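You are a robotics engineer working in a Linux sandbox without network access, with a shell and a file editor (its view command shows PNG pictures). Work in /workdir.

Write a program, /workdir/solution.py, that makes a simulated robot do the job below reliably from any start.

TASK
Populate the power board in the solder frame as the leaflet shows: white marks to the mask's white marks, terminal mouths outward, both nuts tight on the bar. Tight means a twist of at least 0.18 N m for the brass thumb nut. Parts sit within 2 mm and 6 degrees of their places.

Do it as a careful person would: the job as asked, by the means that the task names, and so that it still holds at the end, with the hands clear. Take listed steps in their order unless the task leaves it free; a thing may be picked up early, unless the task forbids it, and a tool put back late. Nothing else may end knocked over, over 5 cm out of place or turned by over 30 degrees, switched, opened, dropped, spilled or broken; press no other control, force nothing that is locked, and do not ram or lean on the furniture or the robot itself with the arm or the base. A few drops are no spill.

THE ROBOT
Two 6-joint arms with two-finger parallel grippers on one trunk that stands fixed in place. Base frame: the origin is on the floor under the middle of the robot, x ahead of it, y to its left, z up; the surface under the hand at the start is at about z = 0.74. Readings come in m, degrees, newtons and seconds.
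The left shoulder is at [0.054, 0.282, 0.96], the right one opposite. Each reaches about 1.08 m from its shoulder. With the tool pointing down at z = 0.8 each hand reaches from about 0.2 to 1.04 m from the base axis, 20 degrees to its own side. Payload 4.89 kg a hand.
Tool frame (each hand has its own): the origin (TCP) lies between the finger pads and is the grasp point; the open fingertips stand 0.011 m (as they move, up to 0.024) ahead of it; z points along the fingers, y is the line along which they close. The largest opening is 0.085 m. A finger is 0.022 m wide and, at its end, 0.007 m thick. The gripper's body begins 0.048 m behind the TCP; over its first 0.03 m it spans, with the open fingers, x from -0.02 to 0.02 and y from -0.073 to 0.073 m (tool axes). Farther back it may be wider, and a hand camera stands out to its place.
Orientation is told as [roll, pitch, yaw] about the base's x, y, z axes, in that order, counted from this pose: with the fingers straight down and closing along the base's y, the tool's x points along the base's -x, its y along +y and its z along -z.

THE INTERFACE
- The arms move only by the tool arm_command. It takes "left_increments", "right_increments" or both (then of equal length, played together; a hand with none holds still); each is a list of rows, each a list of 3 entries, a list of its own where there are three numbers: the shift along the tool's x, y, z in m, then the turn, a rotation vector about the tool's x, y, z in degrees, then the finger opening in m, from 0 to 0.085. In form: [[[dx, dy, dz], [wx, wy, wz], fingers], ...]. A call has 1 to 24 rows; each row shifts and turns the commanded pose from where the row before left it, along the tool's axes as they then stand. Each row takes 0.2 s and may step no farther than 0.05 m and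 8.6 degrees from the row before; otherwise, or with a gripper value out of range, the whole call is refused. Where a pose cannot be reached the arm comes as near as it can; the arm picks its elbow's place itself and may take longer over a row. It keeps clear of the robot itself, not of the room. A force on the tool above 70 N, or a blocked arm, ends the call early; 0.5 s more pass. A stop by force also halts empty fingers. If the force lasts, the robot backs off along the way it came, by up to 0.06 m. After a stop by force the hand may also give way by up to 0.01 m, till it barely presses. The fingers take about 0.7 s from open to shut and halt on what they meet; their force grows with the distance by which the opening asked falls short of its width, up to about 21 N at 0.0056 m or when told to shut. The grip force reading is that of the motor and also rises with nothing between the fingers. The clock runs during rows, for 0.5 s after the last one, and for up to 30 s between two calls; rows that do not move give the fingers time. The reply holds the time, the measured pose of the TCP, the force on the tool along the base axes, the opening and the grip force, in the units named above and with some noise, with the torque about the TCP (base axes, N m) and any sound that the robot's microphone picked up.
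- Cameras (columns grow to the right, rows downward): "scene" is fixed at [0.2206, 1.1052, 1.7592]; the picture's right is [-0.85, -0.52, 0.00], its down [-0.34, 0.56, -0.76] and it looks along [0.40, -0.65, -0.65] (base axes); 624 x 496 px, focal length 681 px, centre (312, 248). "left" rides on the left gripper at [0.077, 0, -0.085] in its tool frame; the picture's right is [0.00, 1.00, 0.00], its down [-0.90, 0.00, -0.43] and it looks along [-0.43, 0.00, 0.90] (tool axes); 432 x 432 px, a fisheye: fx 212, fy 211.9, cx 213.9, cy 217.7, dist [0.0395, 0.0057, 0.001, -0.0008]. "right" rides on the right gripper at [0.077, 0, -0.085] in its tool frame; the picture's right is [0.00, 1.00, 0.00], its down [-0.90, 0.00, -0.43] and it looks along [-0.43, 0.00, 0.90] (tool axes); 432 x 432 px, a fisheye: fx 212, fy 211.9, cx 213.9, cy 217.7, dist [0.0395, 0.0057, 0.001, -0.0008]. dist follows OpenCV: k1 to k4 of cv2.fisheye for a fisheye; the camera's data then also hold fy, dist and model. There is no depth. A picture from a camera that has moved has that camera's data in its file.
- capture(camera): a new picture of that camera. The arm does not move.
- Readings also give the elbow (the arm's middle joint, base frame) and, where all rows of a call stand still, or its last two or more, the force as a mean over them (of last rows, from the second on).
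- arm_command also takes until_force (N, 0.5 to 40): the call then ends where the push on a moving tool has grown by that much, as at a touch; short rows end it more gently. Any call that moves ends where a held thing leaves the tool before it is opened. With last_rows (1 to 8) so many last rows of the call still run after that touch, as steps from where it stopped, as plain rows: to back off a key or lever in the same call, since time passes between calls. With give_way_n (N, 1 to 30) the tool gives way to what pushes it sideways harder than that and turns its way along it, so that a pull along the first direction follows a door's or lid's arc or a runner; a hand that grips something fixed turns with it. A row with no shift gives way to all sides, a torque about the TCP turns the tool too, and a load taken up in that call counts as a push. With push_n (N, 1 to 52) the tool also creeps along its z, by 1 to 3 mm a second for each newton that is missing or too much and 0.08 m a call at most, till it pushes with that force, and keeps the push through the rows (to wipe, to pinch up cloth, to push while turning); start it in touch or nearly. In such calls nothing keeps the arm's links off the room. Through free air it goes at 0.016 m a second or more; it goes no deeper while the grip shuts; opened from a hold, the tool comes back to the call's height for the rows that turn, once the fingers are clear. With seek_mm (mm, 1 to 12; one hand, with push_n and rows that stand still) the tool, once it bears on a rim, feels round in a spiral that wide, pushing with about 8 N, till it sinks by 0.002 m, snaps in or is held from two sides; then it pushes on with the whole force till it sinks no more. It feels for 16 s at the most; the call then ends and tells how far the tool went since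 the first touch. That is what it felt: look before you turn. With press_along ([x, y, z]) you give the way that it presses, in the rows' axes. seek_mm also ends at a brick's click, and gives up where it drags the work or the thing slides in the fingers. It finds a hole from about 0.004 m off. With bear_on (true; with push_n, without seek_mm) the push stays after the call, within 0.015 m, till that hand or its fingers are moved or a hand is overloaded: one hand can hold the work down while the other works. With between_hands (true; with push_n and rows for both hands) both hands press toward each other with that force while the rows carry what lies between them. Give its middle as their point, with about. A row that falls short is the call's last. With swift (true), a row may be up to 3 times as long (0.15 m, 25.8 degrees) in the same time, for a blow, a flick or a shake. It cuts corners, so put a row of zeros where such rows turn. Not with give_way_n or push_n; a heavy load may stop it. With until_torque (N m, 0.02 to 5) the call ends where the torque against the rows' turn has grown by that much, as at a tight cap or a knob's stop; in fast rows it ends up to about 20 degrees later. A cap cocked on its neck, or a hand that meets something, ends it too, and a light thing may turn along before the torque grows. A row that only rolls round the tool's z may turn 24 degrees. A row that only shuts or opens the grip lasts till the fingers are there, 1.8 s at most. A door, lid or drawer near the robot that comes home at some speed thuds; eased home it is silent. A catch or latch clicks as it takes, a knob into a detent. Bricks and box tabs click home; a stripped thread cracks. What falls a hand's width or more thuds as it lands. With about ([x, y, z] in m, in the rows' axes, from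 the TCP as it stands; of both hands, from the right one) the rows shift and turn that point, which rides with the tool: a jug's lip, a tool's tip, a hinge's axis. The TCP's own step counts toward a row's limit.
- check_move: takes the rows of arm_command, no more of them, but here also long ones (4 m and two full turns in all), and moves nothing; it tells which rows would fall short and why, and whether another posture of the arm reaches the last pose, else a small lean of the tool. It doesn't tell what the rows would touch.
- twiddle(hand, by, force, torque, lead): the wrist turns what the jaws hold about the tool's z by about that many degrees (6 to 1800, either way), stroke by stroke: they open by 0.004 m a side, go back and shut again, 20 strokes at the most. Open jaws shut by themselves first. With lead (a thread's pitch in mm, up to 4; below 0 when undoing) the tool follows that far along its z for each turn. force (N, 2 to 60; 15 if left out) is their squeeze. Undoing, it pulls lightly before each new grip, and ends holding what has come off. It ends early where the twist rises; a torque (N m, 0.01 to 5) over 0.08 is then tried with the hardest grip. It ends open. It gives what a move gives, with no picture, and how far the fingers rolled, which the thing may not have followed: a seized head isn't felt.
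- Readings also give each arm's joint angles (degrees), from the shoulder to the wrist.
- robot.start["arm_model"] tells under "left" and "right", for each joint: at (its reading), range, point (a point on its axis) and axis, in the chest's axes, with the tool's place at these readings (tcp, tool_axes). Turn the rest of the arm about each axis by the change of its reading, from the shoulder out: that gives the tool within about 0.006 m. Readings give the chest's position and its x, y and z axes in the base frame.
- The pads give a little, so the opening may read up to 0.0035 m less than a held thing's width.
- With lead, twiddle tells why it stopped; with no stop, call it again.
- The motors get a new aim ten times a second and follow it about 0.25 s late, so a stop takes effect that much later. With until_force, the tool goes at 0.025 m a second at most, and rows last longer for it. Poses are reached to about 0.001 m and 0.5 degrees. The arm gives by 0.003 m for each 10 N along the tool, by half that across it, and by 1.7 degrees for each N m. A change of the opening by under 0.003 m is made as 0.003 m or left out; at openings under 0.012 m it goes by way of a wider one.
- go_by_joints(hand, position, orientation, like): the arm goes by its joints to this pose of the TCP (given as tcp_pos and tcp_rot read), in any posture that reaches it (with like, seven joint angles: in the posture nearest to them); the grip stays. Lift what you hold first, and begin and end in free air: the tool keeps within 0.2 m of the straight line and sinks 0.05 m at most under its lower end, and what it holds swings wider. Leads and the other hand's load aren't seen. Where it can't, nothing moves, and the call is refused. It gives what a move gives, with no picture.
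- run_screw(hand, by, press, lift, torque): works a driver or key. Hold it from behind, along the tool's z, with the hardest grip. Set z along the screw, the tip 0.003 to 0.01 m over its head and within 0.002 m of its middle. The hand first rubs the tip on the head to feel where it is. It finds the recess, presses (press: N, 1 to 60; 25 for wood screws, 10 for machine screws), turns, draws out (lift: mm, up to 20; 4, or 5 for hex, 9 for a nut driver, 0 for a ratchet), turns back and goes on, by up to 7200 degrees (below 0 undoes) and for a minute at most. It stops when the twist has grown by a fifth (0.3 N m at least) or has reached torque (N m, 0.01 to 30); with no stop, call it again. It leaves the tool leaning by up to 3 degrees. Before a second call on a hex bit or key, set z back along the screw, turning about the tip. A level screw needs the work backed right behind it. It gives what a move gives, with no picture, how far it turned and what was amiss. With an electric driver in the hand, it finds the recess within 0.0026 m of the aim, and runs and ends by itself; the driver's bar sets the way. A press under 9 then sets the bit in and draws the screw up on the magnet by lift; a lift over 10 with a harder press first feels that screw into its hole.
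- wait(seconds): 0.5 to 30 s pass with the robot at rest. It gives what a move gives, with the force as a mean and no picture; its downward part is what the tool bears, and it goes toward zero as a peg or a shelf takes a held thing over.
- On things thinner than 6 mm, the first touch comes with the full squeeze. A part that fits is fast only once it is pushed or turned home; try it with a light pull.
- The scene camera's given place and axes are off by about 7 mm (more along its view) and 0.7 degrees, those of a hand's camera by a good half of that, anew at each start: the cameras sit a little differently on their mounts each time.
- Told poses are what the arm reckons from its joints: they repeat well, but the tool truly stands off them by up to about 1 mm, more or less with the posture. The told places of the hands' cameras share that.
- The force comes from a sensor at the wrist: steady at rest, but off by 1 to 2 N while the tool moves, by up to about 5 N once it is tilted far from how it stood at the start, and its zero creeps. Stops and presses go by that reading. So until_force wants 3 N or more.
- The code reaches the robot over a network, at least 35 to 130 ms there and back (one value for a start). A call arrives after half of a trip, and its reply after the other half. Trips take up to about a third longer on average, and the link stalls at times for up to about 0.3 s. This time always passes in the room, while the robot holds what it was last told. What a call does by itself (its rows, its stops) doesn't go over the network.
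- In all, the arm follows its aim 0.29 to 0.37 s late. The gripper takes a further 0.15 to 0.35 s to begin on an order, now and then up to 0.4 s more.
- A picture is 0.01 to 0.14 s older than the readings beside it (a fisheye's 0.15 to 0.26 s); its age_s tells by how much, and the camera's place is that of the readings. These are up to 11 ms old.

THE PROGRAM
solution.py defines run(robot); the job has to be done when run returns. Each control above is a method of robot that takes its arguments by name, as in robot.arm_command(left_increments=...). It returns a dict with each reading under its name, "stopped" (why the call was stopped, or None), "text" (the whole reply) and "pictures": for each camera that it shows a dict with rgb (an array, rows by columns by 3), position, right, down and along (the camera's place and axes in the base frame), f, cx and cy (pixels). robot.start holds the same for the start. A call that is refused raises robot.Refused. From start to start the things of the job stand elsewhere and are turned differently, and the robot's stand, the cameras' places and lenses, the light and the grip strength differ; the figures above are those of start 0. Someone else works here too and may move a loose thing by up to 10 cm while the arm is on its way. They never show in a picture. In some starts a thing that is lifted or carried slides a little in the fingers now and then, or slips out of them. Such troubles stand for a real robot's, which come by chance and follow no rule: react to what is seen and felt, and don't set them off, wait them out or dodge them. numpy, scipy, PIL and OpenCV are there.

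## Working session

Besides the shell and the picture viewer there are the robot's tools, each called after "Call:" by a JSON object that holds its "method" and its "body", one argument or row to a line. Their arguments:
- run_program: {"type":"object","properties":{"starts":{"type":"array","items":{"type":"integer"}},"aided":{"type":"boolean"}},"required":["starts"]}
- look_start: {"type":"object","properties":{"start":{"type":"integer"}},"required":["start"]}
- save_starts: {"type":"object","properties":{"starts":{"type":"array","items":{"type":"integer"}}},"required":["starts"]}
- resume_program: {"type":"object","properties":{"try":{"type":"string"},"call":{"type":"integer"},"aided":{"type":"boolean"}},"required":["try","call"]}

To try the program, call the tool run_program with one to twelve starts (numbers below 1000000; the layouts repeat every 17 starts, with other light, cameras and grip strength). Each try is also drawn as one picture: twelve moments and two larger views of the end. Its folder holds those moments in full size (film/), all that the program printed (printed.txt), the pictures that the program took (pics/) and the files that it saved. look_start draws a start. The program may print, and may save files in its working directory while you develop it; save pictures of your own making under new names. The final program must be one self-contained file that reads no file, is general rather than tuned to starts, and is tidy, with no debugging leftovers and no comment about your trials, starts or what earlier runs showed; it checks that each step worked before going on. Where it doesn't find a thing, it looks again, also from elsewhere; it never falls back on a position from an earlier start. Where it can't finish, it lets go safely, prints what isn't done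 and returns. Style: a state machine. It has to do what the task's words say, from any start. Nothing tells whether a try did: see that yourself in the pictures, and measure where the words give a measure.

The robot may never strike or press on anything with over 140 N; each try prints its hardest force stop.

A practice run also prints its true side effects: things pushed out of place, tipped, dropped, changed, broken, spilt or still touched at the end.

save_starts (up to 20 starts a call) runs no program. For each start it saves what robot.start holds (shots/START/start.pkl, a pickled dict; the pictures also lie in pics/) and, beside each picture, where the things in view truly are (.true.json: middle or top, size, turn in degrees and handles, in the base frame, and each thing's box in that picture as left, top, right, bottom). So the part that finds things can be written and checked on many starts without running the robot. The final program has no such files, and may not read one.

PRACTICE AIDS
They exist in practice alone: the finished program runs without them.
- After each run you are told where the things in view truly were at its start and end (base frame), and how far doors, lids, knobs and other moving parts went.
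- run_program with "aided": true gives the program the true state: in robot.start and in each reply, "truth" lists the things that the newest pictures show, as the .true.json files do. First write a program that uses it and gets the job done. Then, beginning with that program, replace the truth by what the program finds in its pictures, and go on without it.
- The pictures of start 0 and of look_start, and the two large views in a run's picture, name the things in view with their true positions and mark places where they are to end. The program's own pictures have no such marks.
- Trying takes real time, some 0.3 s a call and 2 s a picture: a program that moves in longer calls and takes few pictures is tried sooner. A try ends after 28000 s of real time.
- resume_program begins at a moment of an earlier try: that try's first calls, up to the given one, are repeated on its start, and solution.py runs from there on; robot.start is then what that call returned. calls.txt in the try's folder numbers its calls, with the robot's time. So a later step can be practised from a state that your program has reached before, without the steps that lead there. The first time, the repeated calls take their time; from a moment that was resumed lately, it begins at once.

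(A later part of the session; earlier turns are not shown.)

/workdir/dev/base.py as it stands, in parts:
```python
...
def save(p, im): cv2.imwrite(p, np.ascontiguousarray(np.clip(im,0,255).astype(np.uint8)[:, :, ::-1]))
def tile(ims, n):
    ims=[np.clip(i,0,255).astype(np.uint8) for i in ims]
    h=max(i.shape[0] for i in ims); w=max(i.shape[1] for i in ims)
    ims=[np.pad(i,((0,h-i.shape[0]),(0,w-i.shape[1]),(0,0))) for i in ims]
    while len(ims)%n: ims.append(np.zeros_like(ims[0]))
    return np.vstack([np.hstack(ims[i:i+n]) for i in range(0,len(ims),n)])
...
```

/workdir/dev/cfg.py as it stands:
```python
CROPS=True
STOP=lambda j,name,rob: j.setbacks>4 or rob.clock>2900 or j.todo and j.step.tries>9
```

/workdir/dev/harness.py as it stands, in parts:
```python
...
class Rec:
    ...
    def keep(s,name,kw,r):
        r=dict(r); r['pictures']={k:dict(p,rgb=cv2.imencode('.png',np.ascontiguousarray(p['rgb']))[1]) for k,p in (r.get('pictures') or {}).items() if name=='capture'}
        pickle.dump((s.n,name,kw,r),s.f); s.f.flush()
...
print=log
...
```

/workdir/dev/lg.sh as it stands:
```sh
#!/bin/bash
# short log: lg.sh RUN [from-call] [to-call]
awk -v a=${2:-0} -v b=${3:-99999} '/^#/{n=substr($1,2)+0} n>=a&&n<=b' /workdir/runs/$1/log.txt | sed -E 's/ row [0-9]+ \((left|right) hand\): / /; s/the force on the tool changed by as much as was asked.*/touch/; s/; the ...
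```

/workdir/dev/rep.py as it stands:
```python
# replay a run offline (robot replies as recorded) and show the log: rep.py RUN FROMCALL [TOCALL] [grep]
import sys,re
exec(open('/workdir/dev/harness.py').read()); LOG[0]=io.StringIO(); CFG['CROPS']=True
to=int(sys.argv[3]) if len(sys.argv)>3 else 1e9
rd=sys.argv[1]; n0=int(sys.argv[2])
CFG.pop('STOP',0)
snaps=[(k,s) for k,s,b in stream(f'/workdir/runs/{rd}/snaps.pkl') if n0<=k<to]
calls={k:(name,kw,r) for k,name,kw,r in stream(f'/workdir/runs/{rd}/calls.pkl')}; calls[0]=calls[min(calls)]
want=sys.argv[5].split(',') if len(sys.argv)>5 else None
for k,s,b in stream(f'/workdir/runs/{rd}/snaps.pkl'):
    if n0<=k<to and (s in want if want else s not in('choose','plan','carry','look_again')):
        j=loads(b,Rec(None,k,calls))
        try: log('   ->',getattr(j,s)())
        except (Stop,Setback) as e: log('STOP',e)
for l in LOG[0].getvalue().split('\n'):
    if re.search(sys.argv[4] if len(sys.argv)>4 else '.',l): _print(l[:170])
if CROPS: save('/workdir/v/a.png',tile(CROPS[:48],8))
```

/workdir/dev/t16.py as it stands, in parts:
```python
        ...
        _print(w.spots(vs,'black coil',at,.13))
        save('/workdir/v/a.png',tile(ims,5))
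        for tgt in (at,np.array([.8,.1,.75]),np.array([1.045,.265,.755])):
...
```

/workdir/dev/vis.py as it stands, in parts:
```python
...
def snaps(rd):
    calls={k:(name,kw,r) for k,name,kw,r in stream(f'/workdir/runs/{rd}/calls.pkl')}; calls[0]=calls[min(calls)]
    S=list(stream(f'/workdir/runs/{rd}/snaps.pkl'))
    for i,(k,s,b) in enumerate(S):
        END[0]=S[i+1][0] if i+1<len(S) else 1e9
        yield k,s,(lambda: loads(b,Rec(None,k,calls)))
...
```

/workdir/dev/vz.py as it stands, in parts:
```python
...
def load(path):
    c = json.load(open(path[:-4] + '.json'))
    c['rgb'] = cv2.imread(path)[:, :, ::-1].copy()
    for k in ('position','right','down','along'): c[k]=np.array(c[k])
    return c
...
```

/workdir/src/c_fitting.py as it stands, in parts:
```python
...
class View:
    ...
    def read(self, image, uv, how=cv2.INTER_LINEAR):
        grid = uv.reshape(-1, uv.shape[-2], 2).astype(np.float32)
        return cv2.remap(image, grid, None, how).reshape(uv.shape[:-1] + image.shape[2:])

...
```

```bash
cd /workdir; cat > dev/t18.py <<'E'
import pickle,sys,numpy as np
np.set_printoptions(precision=2,suppress=True,linewidth=170)
def stream(p):
    f=open(p,'rb')
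    while True:
        try: yield pickle.load(f)
        except EOFError: return
rd,a,b=sys.argv[1],int(sys.argv[2]),int(sys.argv[3])
for k,name,kw,r in stream(f'runs/{rd}/calls.pkl'):
    if a<=k<=b:
        for s in ('left','right'):
            if s+'_increments' in kw:
                print(k,len(kw[s+'_increments']),'g%.0f'%(1000*kw[s+'_increments'][-1][2]),np.array(r[s+'_tcp_pos'])*1000,np.array(r[s+'_tcp_rot']),'F',np.array(r[s+'_contact_force']),'M',np.array(r[s+'_wrist_torque']),'%.1f'%(1000*r[s+'_finger_gap']),'S'*bool(r['stopped']))
E
python dev/t18.py 021_start6 960 1000
```

```text
960 1 g34 [870.1 312.  840.5] [  0.2  -0.3 164.9] F [ 1.5 -0.1 -1.8] M [0.02 0.21 0.01] 34.6 
961 8 g34 [870.2 312.2 825.6] [ -0.1   0.2 164.9] F [ 1.4  0.3 -1. ] M [-0.04  0.22  0.03] 34.6 
962 2 g0 [870.2 312.  825.8] [  0.    0.2 164.9] F [ 0.9 -0.6 -1. ] M [-0.04  0.18  0.04] 25.6 
963 16 g0 [869.6 312.9 824.9] [  -0.2    0.2 -135.4] F [3.4 2.8 1.6] M [-0.07  0.2   0.06] 25.3 
964 2 g34 [868.9 311.7 823.7] [  -0.2    0.2 -135. ] F [ 0.5  0.1 -0.7] M [-0.01  0.06  0.01] 34.6 
965 16 g34 [870.1 311.6 824.5] [  0.2   0.2 165.1] F [ 0.9 -0.3 -1.6] M [0.04 0.13 0.02] 34.6 
966 2 g0 [870.3 312.  824.6] [  0.2   0.2 165.2] F [ 1.3  0.9 -1.1] M [0.15 0.1  0.03] 25.3 
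967 16 g0 [870.  313.1 823.5] [  -0.3    0.  -135.7] F [2.1 4.4 0. ] M [0.17 0.03 0.04] 25.3 
968 2 g34 [870.  313.1 823.5] [  -0.3    0.  -135.8] F [ 0.6 -0.2 -0.4] M [0.02 0.09 0.01] 34.6 
969 16 g34 [869.7 310.  823.5] [  0.3   0.2 165.6] F [ 0.2  0.3 -2. ] M [-0.03  0.06  0.02] 34.6 
970 2 g0 [870.1 311.9 823.5] [  0.    0.2 165.6] F [ 2.4  3.8 -2. ] M [0.2  0.16 0.02] 25.3 
971 16 g0 [869.8 313.1 823.1] [  -0.3    0.2 -135.2] F [ 0.8  6.3 -0.2] M [0.27 0.06 0.02] 25.3 
972 2 g34 [869.8 313.2 823.1] [  -0.3    0.2 -135.4] F [ 0.8 -0.7 -2. ] M [0.12 0.11 0.02] 34.6 
973 16 g34 [869.2 308.7 822.4] [  0.4   0.1 165. ] F [ 1.   0.4 -1.4] M [-0.04  0.12  0.02] 34.6 
974 2 g0 [870.1 311.8 822.9] [  0.    0.1 165.1] F [ 2.3  5.3 -1.4] M [0.25 0.08 0.01] 25.3 
975 16 g0 [869.7 312.9 821.9] [  -0.1    0.2 -134.9] F [ 2.4  8.9 -0.3] M [0.3  0.08 0.03] 25.3 
976 2 g34 [869.7 313.  821.9] [  -0.1    0.2 -134.9] F [ 0.4  0.1 -1.4] M [0.   0.05 0.01] 34.6 
977 16 g34 [869.2 308.1 820.5] [  0.8   0.  164.7] F [ 1.3 -0.1 -1.8] M [0.04 0.17 0.02] 34.6 
978 2 g0 [869.9 311.8 821.5] [  0.4   0.  164.8] F [ 4.   9.  -1.2] M [0.14 0.19 0.01] 25.9 
979 16 g0 [867.9 311.3 820.7] [  -0.2    0.2 -134.9] F [-0.4  7.6 -1.5] M [0.23 0.12 0.03] 25.3 
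980 2 g34 [867.9 311.5 820.7] [  -0.2    0.2 -135. ] F [ 0.8  0.1 -1.8] M [-0.01  0.11  0.  ] 34.6 
981 16 g34 [870.1 308.  820.5] [  0.6   0.1 164.6] F [ 0.2 -0.4 -1.9] M [0.07 0.01 0.  ] 34.6 
982 2 g0 [871.1 311.6 821.2] [  0.2   0.2 164.7] F [ 2.3  6.6 -1.2] M [0.27 0.01 0.  ] 25.9 
983 16 g0 [869.2 312.3 820.4] [  -0.3    0.3 -134.9] F [ 3.1  9.6 -0.1] M [0.16 0.24 0.03] 25.3 
984 2 g34 [869.2 312.4 820.4] [  -0.3    0.3 -134.9] F [ 1.6  0.1 -1.5] M [0.01 0.23 0.01] 34.6 
985 16 g34 [869.7 307.9 819.6] [  0.6   0.  164.7] F [ 1.7  0.6 -1.7] M [-0.07  0.23  0.01] 34.6 
986 2 g0 [870.5 311.7 820.3] [  0.2   0.1 164.8] F [ 3.5  8.4 -1.2] M [0.09 0.15 0.  ] 25.9 
987 16 g0 [868.8 311.8 819.3] [  -0.2    0.  -134.9] F [ 1.4 10.3 -1.2] M [0.13 0.03 0.05] 25.3 
988 2 g34 [868.8 312.  819.3] [  -0.2    0.  -134.9] F [ 1.   0.3 -2.5] M [-0.05  0.15  0.03] 34.6 
989 16 g34 [869.3 307.6 818.7] [  0.4   0.  164.6] F [ 1.  -0.5 -1.6] M [0.05 0.13 0.01] 34.6 
990 2 g0 [870.4 311.6 819.2] [  0.    0.1 164.7] F [ 3.6  8.6 -0.9] M [0.08 0.15 0.02] 25.6 
991 16 g0 [866.6 309.  818.5] [   0.    -0.6 -134.8] F [-3.   2.6 -0.3] M [0.13 0.29 0.24] 25.3 
992 2 g34 [866.6 309.1 818.4] [   0.    -0.6 -134.9] F [ 0.9 -0.4 -1.2] M [ 0.07  0.16 -0.01] 34.6 
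993 16 g34 [872.  310.6 819.6] [  0.    0.3 164.7] F [ 0.4 -0.2 -1.5] M [0.05 0.07 0.  ] 34.6 
994 2 g0 [872.1 311.2 819.7] [ -0.1   0.3 164.7] F [ 1.2  2.2 -0.1] M [0.22 0.13 0.03] 25.3 
995 16 g0 [869.  311.2 818.9] [  -0.3   -0.2 -134.8] F [-0.4  0.5 -1.7] M [0.05 0.12 0.22] 25.3 
996 2 g34 [869.  311.2 818.9] [  -0.3   -0.2 -135.3] F [ 1.3 -0.3 -2.1] M [0.06 0.19 0.02] 34.6 
997 16 g34 [870.1 311.6 819.3] [  0.    0.  164.9] F [ 1.1 -0.5 -1.7] M [0.07 0.14 0.02] 34.6 
998 2 g0 [870.1 311.7 819.4] [  0.    0.  164.9] F [ 0.7  1.  -1.7] M [0.17 0.07 0.01] 25.3 
999 16 g0 [870.1 311.7 819.3] [  0.    0.  163.9] F [ 1.5  0.1 -2. ] M [ 0.02  0.18 -0.12] 25.3 S
1000 2 g34 [870.1 311.7 819.3] [  0.   0. 164.] F [ 1.4 -0.4 -1.8] M [0.07 0.18 0.01] 34.6 
```

```bash
cd /workdir; cat solution.py; cat > dev/exp8.py <<'E'
import numpy as np
def run(robot):
    def go(rows,**k): return robot.arm_command(left_increments=rows,**k)
    def grip(g): return go([[[0,0,0],[0,0,0],g]]*2)
    def nut():
        r=robot.capture(camera='left'); t=[t for t in r.get('truth') or [] if 'nut' in t['name']]
        return [{k:v for k,v in x.items() if k not in('name','box','size','foot_top_z')} for x in t if x['centre'][2]>.78]
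    print(robot.start['left_tcp_rot'],nut())
    def stroke(deg,per,tq=None):
        m0=grip(0.034)['left_wrist_torque'][2]; a=grip(0); y0=a['left_tcp_rot'][2]
        r=go([[[0,0,0],[0,0,np.sign(deg)*per],0]]*int(abs(deg)/per),**({'until_torque':tq} if tq else {}))
        d=(r['left_tcp_rot'][2]-y0+180)%360-180
        grip(0.034); n=int(abs(d)/20)+1; go([[[0,0,0],[0,0,d/n],0.034]]*n+[[[0,0,0],[0,0,0],0.034]])
        print(deg,per,tq,'S' if r['stopped'] else '-','%.0f'%d,'M %.2f %.2f'%(a['left_wrist_torque'][2]-m0,r['left_wrist_torque'][2]-m0),nut())
    for k in range(4): stroke(70,3.3,0.05)
    for tq in (0.1,0.1,0.15,0.15,0.2,0.2): stroke(70,3.3,tq)
    stroke(70,3.3); stroke(70,3.3); stroke(70,8); stroke(80,20); stroke(80,20); stroke(24,1)
    for tq in (0.05,0.1,0.15,0.2,0.25): stroke(-40,3.3,tq)
    stroke(-70,3.3)
E
cp solution.py dev/stub.py; echo "exec(open('/workdir/dev/exp8.py').read())" > solution.py
```

```text
exec(open('/workdir/dev/harness.py').read())
```

Call:
{"method": "resume_program", "body": {
  "try": "009_start0",
  "call": 137,
  "aided": true
}}

```text
start 0: the program ran to its end; ended at 528 s after 133 calls; force stops 0; side effects: none; picture: runs/022_start0/film.png
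truly, at the start (base frame, m): solder frame middle [0.895, 0.1, 0.769], turned -90.0 degrees; blue transformer middle [0.774, 0.28, 0.756], turned 3.0 degrees; large black capacitor middle [1.028, 0.22, 0.753], turned -20.0 degrees; large black capacitor middle [0.854, -0.14, 0.755], turned 88.0 degrees; upright copper choke middle [0.686, -0.014, 0.757], turned 98.0 degrees; red film capacitor middle [0.688, -0.09, 0.746], turned 99.0 degrees; red film capacitor middle [0.689, 0.496, 0.746], turned -1.0 degrees; purple capacitor middle [1.006, 0.13, 0.749], turned -106.0 degrees; purple capacitor middle [0.713, 0.142, 0.749], turned 148.0 degrees; black relay middle [0.78, 0.521, 0.753], turned 84.0 degrees; black relay middle [0.673, -0.204, 0.753], turned -149.0 degrees; grey terminal block middle [0.693, 0.169, 0.747], turned 85.0 degrees; grey terminal block middle [0.716, -0.344, 0.747], turned 84.0 degrees; bare power board middle [0.962, 0.515, 0.757], turned -155.0 degrees; brown placement mask middle [0.94, -0.222, 0.757], turned -91.0 degrees; blue hold-down bar middle [0.752, 0.111, 0.747], turned -91.0 degrees
truly, at the end (base frame, m): solder frame middle [0.895, 0.1, 0.769], turned -90.0 degrees; blue transformer middle [0.894, 0.171, 0.767], turned -90.0 degrees; large black capacitor middle [1.028, 0.22, 0.753], turned -20.0 degrees; large black capacitor middle [0.846, -0.14, 0.752], turned 87.0 degrees; upright copper choke middle [0.686, -0.014, 0.757], turned 98.0 degrees; red film capacitor middle [0.688, -0.09, 0.746], turned 99.0 degrees; red film capacitor middle [0.689, 0.496, 0.746], turned -1.0 degrees; purple capacitor middle [1.006, 0.13, 0.749], turned -106.0 degrees; purple capacitor middle [0.713, 0.142, 0.749], turned 148.0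 degrees; black relay middle [0.851, 0.126, 0.759], turned -90.0 degrees; black relay middle [0.673, -0.204, 0.753], turned -149.0 degrees; grey terminal block middle [0.693, 0.169, 0.747], turned 85.0 degrees; grey terminal block middle [0.716, -0.344, 0.747], turned 84.0 degrees; bare power board middle [0.895, 0.1, 0.765], turned -90.0 degrees; brown placement mask middle [0.895, 0.1, 0.77], turned -90.0 degrees; blue hold-down bar middle [0.85, 0.1, 0.78], turned -90.0 degrees
[-0.4, 1.5, 0.7] []
70 3.3 0.05 S -13 M 0.00 -0.06 []
70 3.3 0.05 S -0 M 0.01 -0.05 []
70 3.3 0.05 S -1 M 0.00 -0.05 []
70 3.3 0.05 S -1 M 0.00 -0.10 []
70 3.3 0.1 S -3 M 0.00 -0.05 []
70 3.3 0.1 S -5 M 0.01 -0.11 []
70 3.3 0.15 S -6 M 0.01 -0.03 []
70 3.3 0.15 S -1 M 0.00 -0.16 []
70 3.3 0.2 S -4 M -0.01 -0.14 []
70 3.3 0.2 S -7 M -0.02 -0.13 []
70 3.3 None - -69 M -0.04 0.10 []
70 3.3 None - -69 M -0.03 0.08 []
70 8 None - -64 M -0.02 0.04 []
80 20 None - -80 M -0.01 0.15 []
80 20 None - -80 M -0.02 0.12 []
24 1 None - -24 M 0.00 0.13 []
-40 3.3 0.05 S 0 M 0.02 0.10 []
-40 3.3 0.1 S 0 M -0.01 0.11 []
-40 3.3 0.15 S 1 M 0.01 0.10 []
-40 3.3 0.2 S 23 M 0.00 0.18 []
-40 3.3 0.25 - 39 M -0.05 -0.11 []
-70 3.3 None - 69 M 0.01 -0.04 []
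```

```bash
cd /workdir; cp dev/stub.py solution.py; for s in 0 1 2 4 5 6; do tail -3 runs/021_start$s/printed.txt | cut -c1-250; ls runs/021_start$s/pics | wc -l; done; nproc; free -m; df -h /workdir | tail -1; du -sh runs
```

```text
left ['bar', 'nut', 'nut'] setbacks 1 {'put_aside': 5, 'hand_over': 10, 'straighten': 1, 'look_again': 6, 'set_down': 2, 'find_frame': 1, 'find_dropped': 1, 'survey': 2} real 2337 cpu 497
610
left [] setbacks 0 {'hand_over': 9, 'straighten': 1, 'put_aside': 1, 'look_again': 3} real 2606 cpu 333
524
left ['choke', 'large capacitor', 'large capacitor', 'film capacitor', 'film capacitor', 'transformer', 'purple capacitor', 'purple capacitor', 'terminal', 'terminal', 'relay', 'relay', 'bar', 'nut', 'nut'] setbacks 0 {'look_again': 3, 'survey': 1} r
200
left ['purple capacitor', 'terminal', 'terminal', 'relay', 'relay', 'bar', 'nut', 'nut'] setbacks 1 {'put_aside': 4, 'find_dropped': 1, 'hand_over': 5, 'survey': 1, 'look_again': 3, 'straighten': 1} real 1844 cpu 355
582
left [] setbacks 0 {'put_aside': 2, 'look_again': 3, 'straighten': 2, 'hand_over': 7} real 2614 cpu 295
506
left ['nut'] setbacks 0 {'put_aside': 3, 'look_again': 5, 'hand_over': 9, 'straighten': 2, 'set_down': 1, 'survey': 7} real 4268 cpu 728
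764
2
               total        used        free      shared  buff/cache   available
Mem:            3984         286        3782          13          78        3698
Swap:              0           0           0
/dev/vda        252G  3.5G   78G   5% /
1.8G	runs
```

```bash
cd /workdir; bash dev/lg.sh 021_start4 491 545 | cut -c1-130; bash dev/lg.sh 021_start4 587 625 | cut -c1-130; cat dev/t8.py | head -30
```

```text
#491 t1116 LOOK purple
 identify purple [1034. -8.] purple@[1030. -9. 749.] z[-0.12 -0.99 -0.] x[0.99 -0.12 0.02] m1.51 s0.1
#504 t1148 LOOK purple
 identify purple [1032. -2.] purple@[1029. -7. 749.] z[-0.13 -0.99 0.] x[0.99 -0.13 -0.1] m1.49 s0.1
#521 t1187 LOOK purple
 identify purple [1034. -8.] purple@[1030. -9. 749.] z[-0.11 -0.99 -0.] x[0.99 -0.11 0.02] m1.53 s0.1
#540 t1234 LOOK purple
 identify purple [678. 96.] purple@[676. 95. 749.] z[-0.8 -0.6 -0.] x[0.58 -0.78 0.26] m1.76 s0.3
#587 t1330 LOOK purple
 identify purple [1032. -8.] purple@[1030. -9. 749.] z[-0.11 -0.99 -0.] x[0.99 -0.11 0.05] m1.49 s0.1
#606 t1375 LOOK purple
 identify purple [1034. -8.] purple@[1030. -8. 749.] z[-0.11 -0.99 -0.] x[-0.85 0.09 -0.51] m1.39 s0.0
#625 t1422 LOOK purple
 identify purple [1032. -6.] purple@[1030. -9. 749.] z[-0.11 -0.99 -0.] x[0.99 -0.11 0.05] m1.53 s0.1
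exec(open('/workdir/dev/harness.py').read()); LOG[0]=sys.stdout
j=replay('018_start0',240,'carry'); w=j.world; t=j.thing; arm=j.arm
g=grips_of(t.kind); goals=j.goals(); there=Relief(w,goals[0][:3,3],t)
tv=rate_place('right',goals,g,there)[0]; print((tv>-50).sum(),tv.max())
for name,tool in (('planned',j.grip.tools[0]),('real',inv(arm.grip))):
    held=Grips([tool],[arm.width],[1.]); print(name,six(tool))
    p=best_handover('left',held,np.zeros(1),g,tv,j.station); print(p and (p[0],six(g.tools[p[2]]),g.widths[p[2]],g.merits[p[2]]))
    k=np.flatnonzero(tv>-50); st=inv(tool)@g.tools[k]; f=st[:,2,2]
    ok=np.zeros(len(k),bool)
    for wd in np.unique(g.widths): m=g.widths[k]==wd; ok[m]=grippers_clear(st[m],arm.width,wd)
    print(ok.sum(),np.unique(f[ok].round(2)))
```

View /workdir/runs/021_start4/film.png

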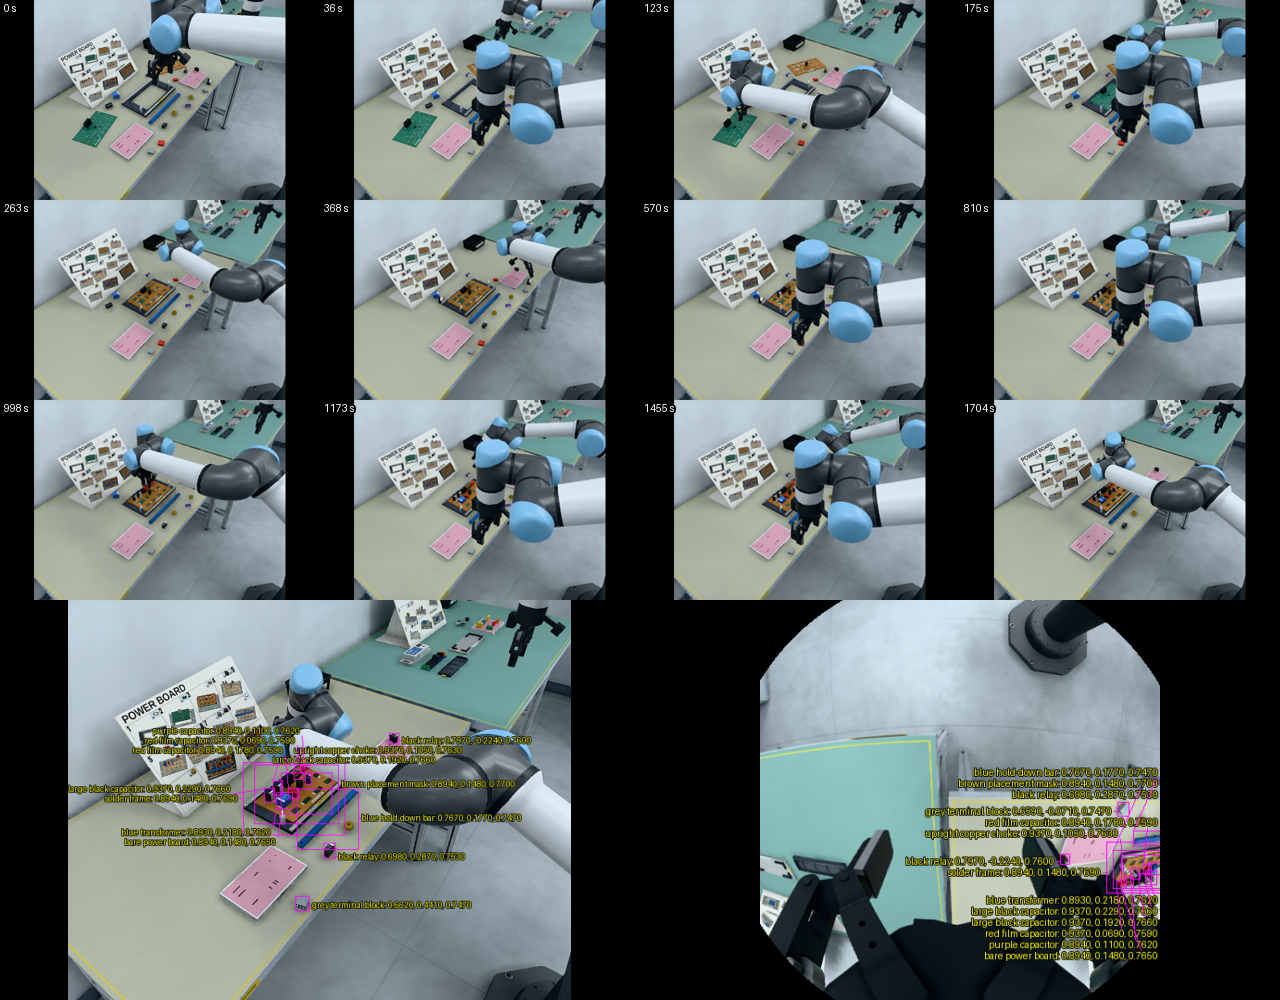

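```bash
cd /workdir; cat > dev/t19.py <<'E'
import json,glob,numpy as np
for S in range(17):
    TR={}
    for f in glob.glob(f'/workdir/shots/{S}/pics/*.true.json'):
        for t in json.load(open(f))['things']: TR[tuple(t['centre'])]=t
    out=[]
    for t in TR.values():
        c=np.array(t['centre']); d=min(np.hypot(c[0]-.06,c[1]-s*.42) for s in(1,-1))-.926
        n=t['name'].split(); n=n[-1] if n[-1] not in('capacitor','block') else n[-2]
        if n=='frame': out.insert(0,'F(%.2f,%.2f,%.0f)'%(c[0],c[1],t['yaw']))
        elif d>0.0: out.append('%s(%.2f,%.2f z%.0f y%.0f t%s) d%.0f'%(n,c[0],c[1],c[2]*1000-740,t['yaw'],t['tilt'],d*1000))
    print(S,len(TR),' '.join(out))
E
python dev/t19.py
```

```text
0 16 F(0.90,0.10,-90) black(1.03,0.22 z13 y-20 t90) d62 purple(1.01,0.13 z9 y-106 t90) d63
1 16 F(0.84,0.17,-85)
2 16 F(0.87,0.12,-100)
3 0 
4 16 F(0.90,0.15,-90) transformer(1.04,0.27 z16 y60 t0) d71 black(1.02,0.34 z12 y162 t90) d38 purple(1.03,-0.01 z9 y-6 t90) d129 mask(0.99,-0.17 z17 y-118 t0) d42
5 16 F(0.90,0.06,-97) choke(1.03,-0.01 z17 y136 t0) d131
6 16 F(0.86,0.18,105) board(0.99,0.49 z17 y-172 t0) d9
7 16 F(0.87,0.06,-86)
8 16 F(0.84,0.05,-90)
9 16 F(0.87,0.11,-75)
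10 16 F(0.89,0.09,-90) purple(1.02,0.02 z9 y170 t90) d113 board(1.09,0.49 z17 y143 t0) d107
11 16 F(0.90,0.19,87)
12 16 F(0.84,0.06,-90) film(0.96,0.11 z6 y165 t90) d22 mask(0.97,-0.24 z17 y-12 t0) d4
13 16 F(0.86,-0.02,-92)
14 16 F(0.86,0.07,-77)
15 16 F(0.88,0.05,-87) choke(1.03,0.10 z17 y-114 t0) d94 mask(1.03,-0.27 z17 y42 t0) d58
16 16 F(0.84,-0.03,-93) purple(0.97,-0.19 z9 y88 t90) d15 board(1.01,0.33 z17 y6 t0) d30
```

```bash
cd /workdir; bash dev/lg.sh 021_start0 201 339 | cut -c1-130; bash dev/lg.sh 021_start0 707 782 | grep -v identify | cut -c1-130
```

```text
#201 t434 LOOK big
 identify black [1044. 228.] big@[1029. 222. 753.] z[0.34 0.94 0.01] x[0.89 -0.32 -0.33] m1.31 s0.6
 plan left tilt 22 w [25.] merit [0.89] spot [690. 80. 753.]
#209 t444 PICK big
 confirm True [0.9 1. -0.1]
 feel short -0.4
 shut True gap 24.8 width 25.0 F [1.3 -2.5 0.3]
 fit_grip left 1 share 0.96 move [-0.1 -0. -0.] [0. -0. 0.] gap 24.8
#216 t469 PUT_ASIDE big
 fit_grip left 1 share 0.88 move [0. 0. 0.] [-0. 0.2 -0.] gap 24.8
 feel short 1.8 3.0
#222 t482 LOOK big
 identify black [692. 68.] big@[688. 79. 753.] z[0.64 -0.77 0.] x[-0.66 -0.56 -0.5] m1.55 s1.0
 plan right tilt 1 w [25.] merit [1.35] spot None
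#231 t508 PICK big
 confirm True [-1.3 -0.8 -0.]
 feel short -0.4
 shut True gap 24.8 width 25.0 F [1.5 0.6 1.7]
 fit_grip right 1 share 0.90 move [-0.3 -0.4 0.5] [1.9 0.4 0.3] gap 24.8
#238 t521 HAND_OVER big
 fit_grip right 2 share 0.88 move [0. 0. 0.1] [0. 0.1 -0.] off [0.9 1. -0.2] gap 24.8
 feel short 0.4 3.5
 shut True gap 24.8 width 25.0 F [-2.3 -1.1 -2.2]
 fit_grip left 2 share 0.91 move [-0.2 -0. -0.1] [0. -0.2 -16.] off [0.5 0.1 -0.6] gap 24.8
#252 t546 SET_DOWN big
#252 t546 PUT_ASIDE big
 fit_grip left 1 share 0.88 move [-0.1 -0. -0.1] [0. -0.2 -0.] gap 24.8
 feel short 3.6 3.0
#258 t561 LOOK big
 identify black [724. 4.] big@[713. 6. 753.] z[0.97 0.23 -0.] x[0.23 -0.97 -0.02] m1.56 s0.8
 plan right tilt 1 w [25.] merit [1.35] spot None
#268 t592 PICK big
 confirm True [-1.3 -0.9 -0.3]
 feel short 0.5
 shut True gap 24.8 width 25.0 F [1.4 0.6 1.1]
 fit_grip right 1 share 0.72 move [-0.1 -0. -0.] [-0. -0. 0.] gap 24.8
#275 t604 HAND_OVER big
 fit_grip right 2 share 0.84 move [-0.1 -0. -0.1] [7. -0.1 0.] off [0.3 0.2 -0.5] gap 24.8
 feel short 0.6 3.5
 shut True gap 24.8 width 25.0 F [1.2 -1.3 -1.8]
 fit_grip left 2 share 0.93 move [0.7 -0.1 -1.] [0.3 -3.7 -6.] off [-0.4 0.3 -0.1] gap 24.8
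#289 t628 SET_DOWN big
#289 t628 PUT_ASIDE big
 fit_grip left 1 share 1.00 move [0.1 -0.1 -1.1] [0.2 2.8 0.] gap 24.8
 feel short 3.4 3.0
#295 t642 LOOK big
 identify black [720. -14.] big@[711. -14. 753.] z[0.84 -0.55 -0.] x[0.55 0.84 0.] m1.62 s0.8
 plan right tilt 0 w [25.] merit [1.35] spot None
#305 t672 PICK big
 confirm True [-1.4 -0.4 -0.1]
 feel short -0.2
 shut True gap 25.2 width 25.0 F [0.6 1.6 1.]
 fit_grip right 1 share 0.84 move [-1.1 -0.6 0.] [-0. 2. 0.7] gap 25.2
#312 t684 HAND_OVER big
 fit_grip right 2 share 0.92 move [0. -0. 0.] [-3. 0. 0.1] off [-1.1 0.6 -0.6] gap 25.2
 feel short 0.2 3.5
 shut True gap 24.8 width 25.0 F [1.1 -2. -1.4]
 fit_grip left 2 share 0.83 move [0.6 -0.4 -1.6] [0.3 0.5 3.1] off [-0.1 0.1 -1.1] gap 24.8
#326 t710 PUT_IN big
 fit_grip left 1 share 0.86 move [-0.1 0. -0.1] [-0. -0.1 -1.] gap 24.8
 fit_large mask 1 0.91 [0. -0.9 1.6] yaw 0.12
 feel short 2.3
 seat True off [-0.4 0.7 0.8] F [0. -0.4 0.5] tilt 1
#333 t726 CHECK big
 fit_large mask 3 0.67 [-0.9 0.7 1.3] yaw 0.01
 sits 3 0.4mm 3.1deg [0.2 -0.8 -3.] [0.4 0.2 -0.] s0.40
#339 t734 LOOK film
 identify red [690. -88.] film@[691. -89. 747.] z[0.99 0.14 -0.01] x[-0.14 0.99 -0.] m1.74 s2.1
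#707 t1502 LOOK bar
 fit_large bar 3 0.95 [1.1 1.1 -0.1] yaw -0.75
 plan left tilt 0 w [16.] merit [1.28] spot None
#713 t1514 PICK bar
 confirm True [-0.6 0.8 0.2]
 feel short -0.7
 shut True gap 16.0 width 16.0 F [0.4 -1.7 -0.5]
 fit_grip left 1 share 1.00 move [-0.5 -0.1 0.6] [0.1 0.3 1.1] gap 16.0
#720 t1548 PUT_IN bar
 fit_grip left 1 share 1.00 move [-0.1 0. 0.] [-0. -0. 0.] gap 16.0
 fit_large mask 1 0.77 [-1.2 0.7 0.] yaw 0.16
 feel short 11.7
 feel short 1.8 8.0
 seat True off [-0.1 -0. 0.3] F [2.5 -4.7 -0.1] tilt 1
#727 t1559 CHECK bar
 fit_large mask 1 0.81 [-0.2 0.1 -0.4] yaw -0.08
 sits 1 2.0mm 0.7deg [0.7 0.1 0.1] [0.5 -1.1 1.6] s9.00
 fit_large mask 3 0.64 [1. -0.4 0.7] yaw -0.18
 sits 3 1.3mm 2.6deg [0.3 -2.6 0.2] [0.3 1.3 -0.3] s9.00
#734 t1572 LOOK bar
 fit_large bar 3 0.66 [-1.8 -2.6 3.6] yaw 0.22
 plan left tilt 26 w [16.] merit [0.87] spot None
#740 t1585 PICK bar
 confirm True [1. -0. -0.6]
 feel short 0.3
 shut False gap 0.0 width 16.0 F [4.3 -0.5 1.8]
#748 t1618 LOOK bar
 fit_large bar 3 0.56 [-2. 0.9 -1.3] yaw -0.35
 plan left tilt 26 w [16.] merit [0.87] spot None
#754 t1630 PICK bar
 confirm True [-0.2 -0.7 -0.5]
 feel short 0.2
 shut True gap 16.4 width 16.0 F [0. -0.9 -1.3]
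 fit_grip left 1 share 0.94 move [-0.1 0. 0.] [-0. -0.2 -0.] gap 16.4
#762 t1668 PUT_IN bar
 fit_grip left 1 share 0.84 move [-0.5 -0.4 -0.2] [0.2 -0.2 -0.2] gap 16.4
 fit_large mask 1 0.71 [-2.5 0.7 -0.1] yaw 0.26
 feel short 25.4
 seat False off [-0.2 -0.5 23.9] F [-0.1 -2.5 -1.7] tilt 21
#768 t1680 FIND_FRAME bar
 #769 left {} F[0.6, -1.9, -0.6] the held thing left the tool
Setback in state find_frame: the bar slipped out
#769 t1682 FIND_DROPPED bar
 fit_large bar 3 0.41 [0. 0. 0.] yaw 0.00
#776 t1695 LOOK bar
 fit_large bar 3 0.17 [0. 0. 0.] yaw 0.00
#782 t1708 SURVEY bar
 fit_large mask 4 0.58 [0.9 -0.1 0.9] yaw -0.14
 fit_large foam 4 0.67 [0.3 -0.2 0.8] yaw -3.12
 fit_large foam 3 0.62 [-2.1 -1.2 1.8] yaw -4.06
```

```bash
cd /workdir; cat > dev/pic.py <<'E'
# raw pictures of a run: pic.py RUN call call ...
import sys
exec(open('/workdir/dev/harness.py').read())
rd=sys.argv[1]; want=[int(a) for a in sys.argv[2:]]; ims=[]
caps=[(k,kw,r) for k,name,kw,r in stream(f'/workdir/runs/{rd}/calls.pkl') if name=='capture']
for w in want:
    k,kw,r=next(c for c in caps if c[0]>=w); im=cv2.imdecode(r['pictures'][kw['camera']]['rgb'],1).copy(); cv2.putText(im,str(k),(3,14),0,.5,(255,255,0),1); ims.append(im)
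save('/workdir/v/a.png',tile(ims,3))
E
python dev/pic.py 021_start0 771 773 775; cp v/a.png v/b.png; python dev/pic.py 021_start4 144 146 148; python - <<'E'
import cv2,numpy as np
cv2.imwrite('/workdir/v/a.png',np.vstack([cv2.imread('/workdir/v/b.png'),cv2.imread('/workdir/v/a.png')]))
E
bash dev/lg.sh 021_start4 120 160 | cut -c1-150
```

```text
#120 t281 LOOK big
 identify black [1020. 342.] big@[1022. 343. 752.] z[0.33 0.94 0.] x[-0.94 0.33 -0.05] m1.72 s0.4
 plan left tilt 15 w [25.] merit [1.29] spot [760. 0. 752.6]
#133 t310 PICK big
 confirm True [0.3 -0.1 -0.4]
 feel short 0.1
 shut True gap 25.2 width 25.0 F [0.1 0. 0.3]
 fit_grip left 1 share 1.00 move [-0.4 -0.1 -0.9] [0. 1.2 -0.1] gap 25.2
#141 t332 PUT_ASIDE big
 #142 left {} F[1.1, 0.2, 0.1] the held thing left the tool
Setback in state put_aside: the big slipped out
#142 t333 FIND_DROPPED big
 identify black [904. 162.] relay@[894. 147. 775.] z[-0.48 0.74 -0.47] x[0.12 -0.47 -0.88] m1.05 s0.0
#149 t349 LOOK big
 identify black [688. -158.] big@[676. -157. 752.] z[-0.39 0.92 0.01] x[0.6 0.26 -0.75] m1.32 s0.3
```

View /workdir/v/a.png

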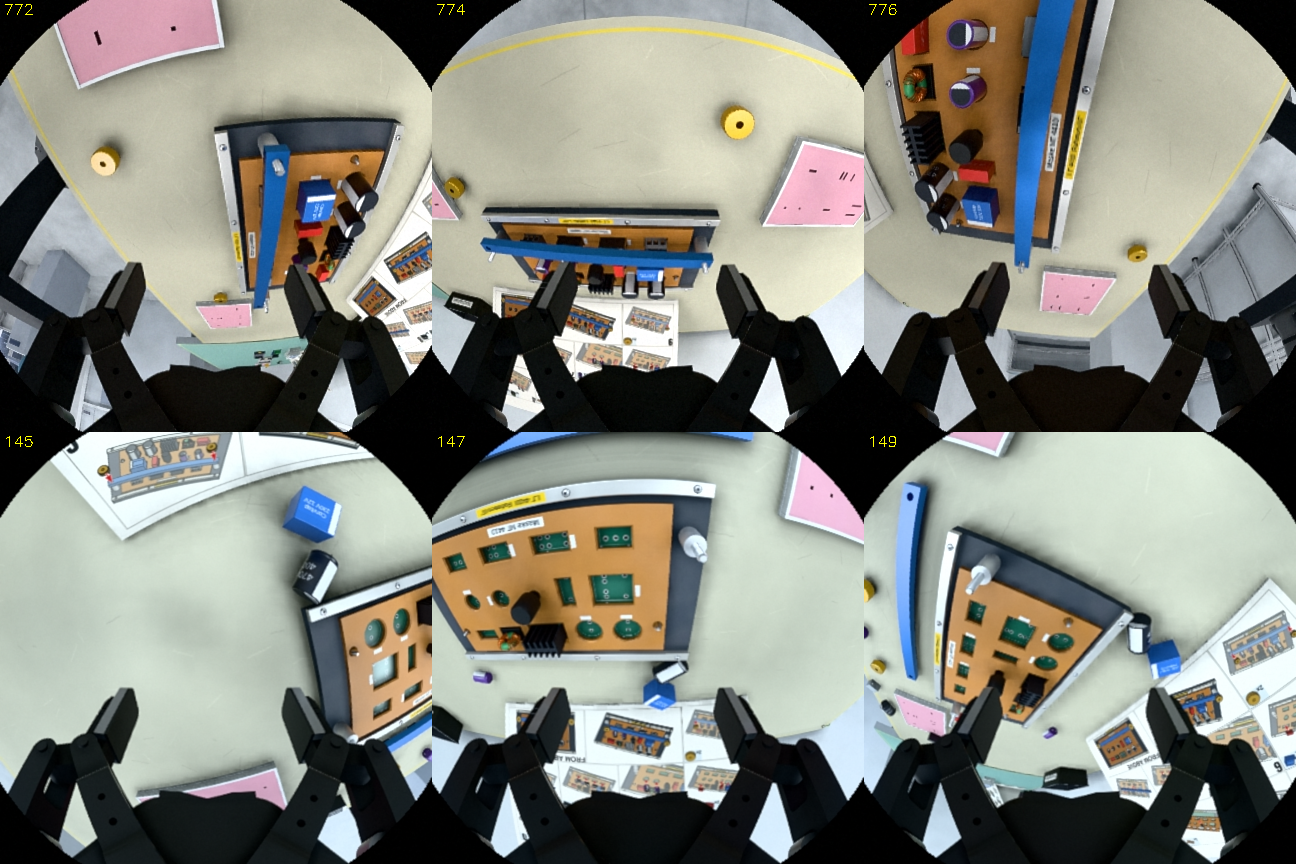

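```bash
cd /workdir; python dev/rep.py 021_start5 724 757 'identify.*nut|->' look
```

```text
    identify brass [704. 188.] nut@[704. 188. 750.] z[-0.21  0.96  0.16] x[0.96 0.18 0.21] m1.24 s0.0
   -> choose
    identify brass [704. 188.] nut@[703. 189. 751.] z[-0.51  0.84  0.21] x[0.86 0.48 0.18] m1.21 s0.2
   -> choose
    identify brass [704. 188.] nut@[703. 189. 751.] z[-0.55  0.81  0.18] x[0.82 0.5  0.27] m1.19 s0.2
   -> choose
    identify brass [704. 188.] nut@[704. 187. 751.] z[ 0. -0.  1.] x[ 1.   -0.02 -0.  ] m1.88 s1.4
   -> plan
```

View /workdir/v/a.png

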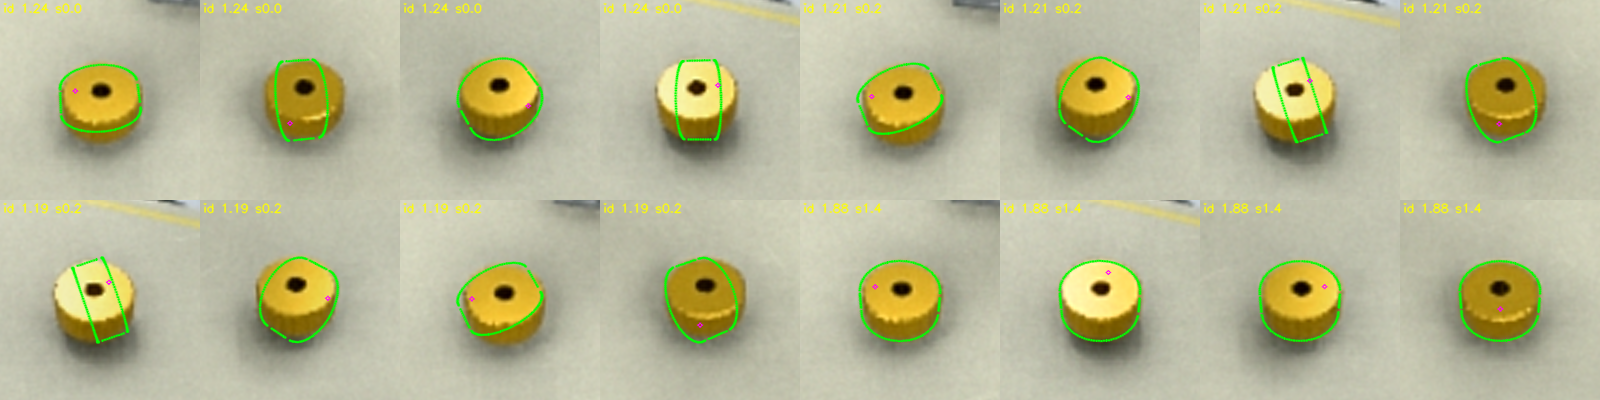

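```bash
cd /workdir; for s in 0 1 4 5 6; do echo start $s; bash dev/lg.sh 021_start$s | grep -A3 -E "CHECK (big|purple)" | grep -E "CHECK|sits" | paste - - | cut -c1-130; done; python dev/rep.py 021_start6 186 251 'sits' check
```

```text
start 0
#183 t406 CHECK big	 sits 3 0.9mm 3.8deg [1.2 -1. -3.5] [0.9 -0.3 -0.2] s0.32
#195 t426 CHECK big	 sits 3 0.7mm 1.7deg [0.6 -1.6 -0.1] [0.6 0.2 0.2] s0.34
#333 t726 CHECK big	 sits 3 0.4mm 3.1deg [0.2 -0.8 -3.] [0.4 0.2 -0.] s0.40
#517 t1110 CHECK purple	 sits 3 0.9mm 0.6deg [0.1 -0.2 -0.6] [0.5 -0.3 0.7] s0.61
#559 t1205 CHECK purple	 sits 3 0.5mm 0.3deg [0.3 0.2 -0.] [0.1 0.2 -0.4] s0.58
start 1
#168 t381 CHECK big	 sits 3 0.3mm 5.1deg [-0.8 -3.2 3.9] [0. -0.2 0.] s0.21
#180 t404 CHECK big	 sits 3 0.2mm 1.6deg [-0.9 -1.4 0.2] [0.2 -0.1 0.2] s0.32
#242 t525 CHECK big	 sits 3 0.2mm 2.3deg [0.5 0. 2.2] [0.2 -0.1 0.1] s0.40
#396 t839 CHECK purple	 sits 3 0.1mm 1.0deg [0.1 -0.2 -1.] [0. 0.1 0.1] s0.52
#437 t916 CHECK purple	 sits 3 1.3mm 2.5deg [0.1 -2.2 -1.1] [-0.2 -0.3 1.3] s0.66
start 4
#193 t452 CHECK big	 sits 3 0.7mm 1.5deg [-0.2 -1.5 0.2] [-0.5 0.1 0.4] s0.29
#320 t761 CHECK big	 sits 3 0.7mm 5.1deg [1.1 -1. -4.9] [-0.4 -0.1 0.6] s0.35
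#332 t784 CHECK big	 sits 3 1.0mm 1.6deg [0.1 -1.3 -1.] [-0.7 0.2 0.7] s0.29
#581 t1322 CHECK purple	 sits 3 1.1mm 1.9deg [1. -1.5 -0.7] [0.3 -0.3 1.] s0.60
start 5
#176 t411 CHECK big	 sits 3 0.8mm 6.7deg [-0.8 -2.5 -6.2] [-0.4 0. 0.7] s0.45
#188 t436 CHECK big	 sits 3 1.0mm 2.0deg [-0.8 -1.8 0.1] [-0.1 -0.6 0.8] s0.50
#230 t519 CHECK big	 sits 3 0.9mm 1.8deg [-0.2 -1.1 1.3] [-0.1 -0.6 0.7] s0.48
#417 t895 CHECK purple	 sits 3 1.7mm 1.1deg [-0.9 0.5 -0.3] [0.7 0.1 1.5] s0.63
#459 t973 CHECK purple	 sits 3 0.6mm 5.3deg [0.2 -0. -5.3] [-0.4 -0.4 0.2] s0.51
#471 t996 CHECK purple	 sits 3 0.5mm 1.8deg [1.7 0.6 -0.] [0.1 0.4 0.3] s0.75
start 6
#186 t434 CHECK big	 sits 3 1.3mm 4.5deg [-1.7 1.3 -4.] [0.8 0.3 1.] s0.30
#201 t470 CHECK big	 sits 3 1.2mm 1.7deg [-0.9 1.4 -0.] [0.6 0.4 0.9] s0.39
#244 t556 CHECK big	 sits 3 0.9mm 2.6deg [-0.4 -0.1 2.6] [0.4 0.5 0.7] s0.74
#471 t1025 CHECK purple	 sits 3 0.6mm 8.3deg [-0.3 -0.7 -8.2] [-0.1 0.4 0.5] s0.48
#483 t1047 CHECK purple	 sits 3 0.4mm 1.6deg [1. -0.1 -1.2] [0.1 -0. 0.3] s0.70
#527 t1130 CHECK purple	 sits 3 1.0mm 3.1deg [0.3 1. -2.9] [0.2 -0. 1.] s0.45
    sits 3 1.3mm 4.5deg [-1.7  1.3 -4. ] [0.8 0.3 1. ] s0.30
    sits 3 1.2mm 1.7deg [-0.9  1.4 -0. ] [0.6 0.4 0.9] s0.39
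    sits 3 0.9mm 2.6deg [-0.4 -0.1  2.6] [0.4 0.5 0.7] s0.74
```

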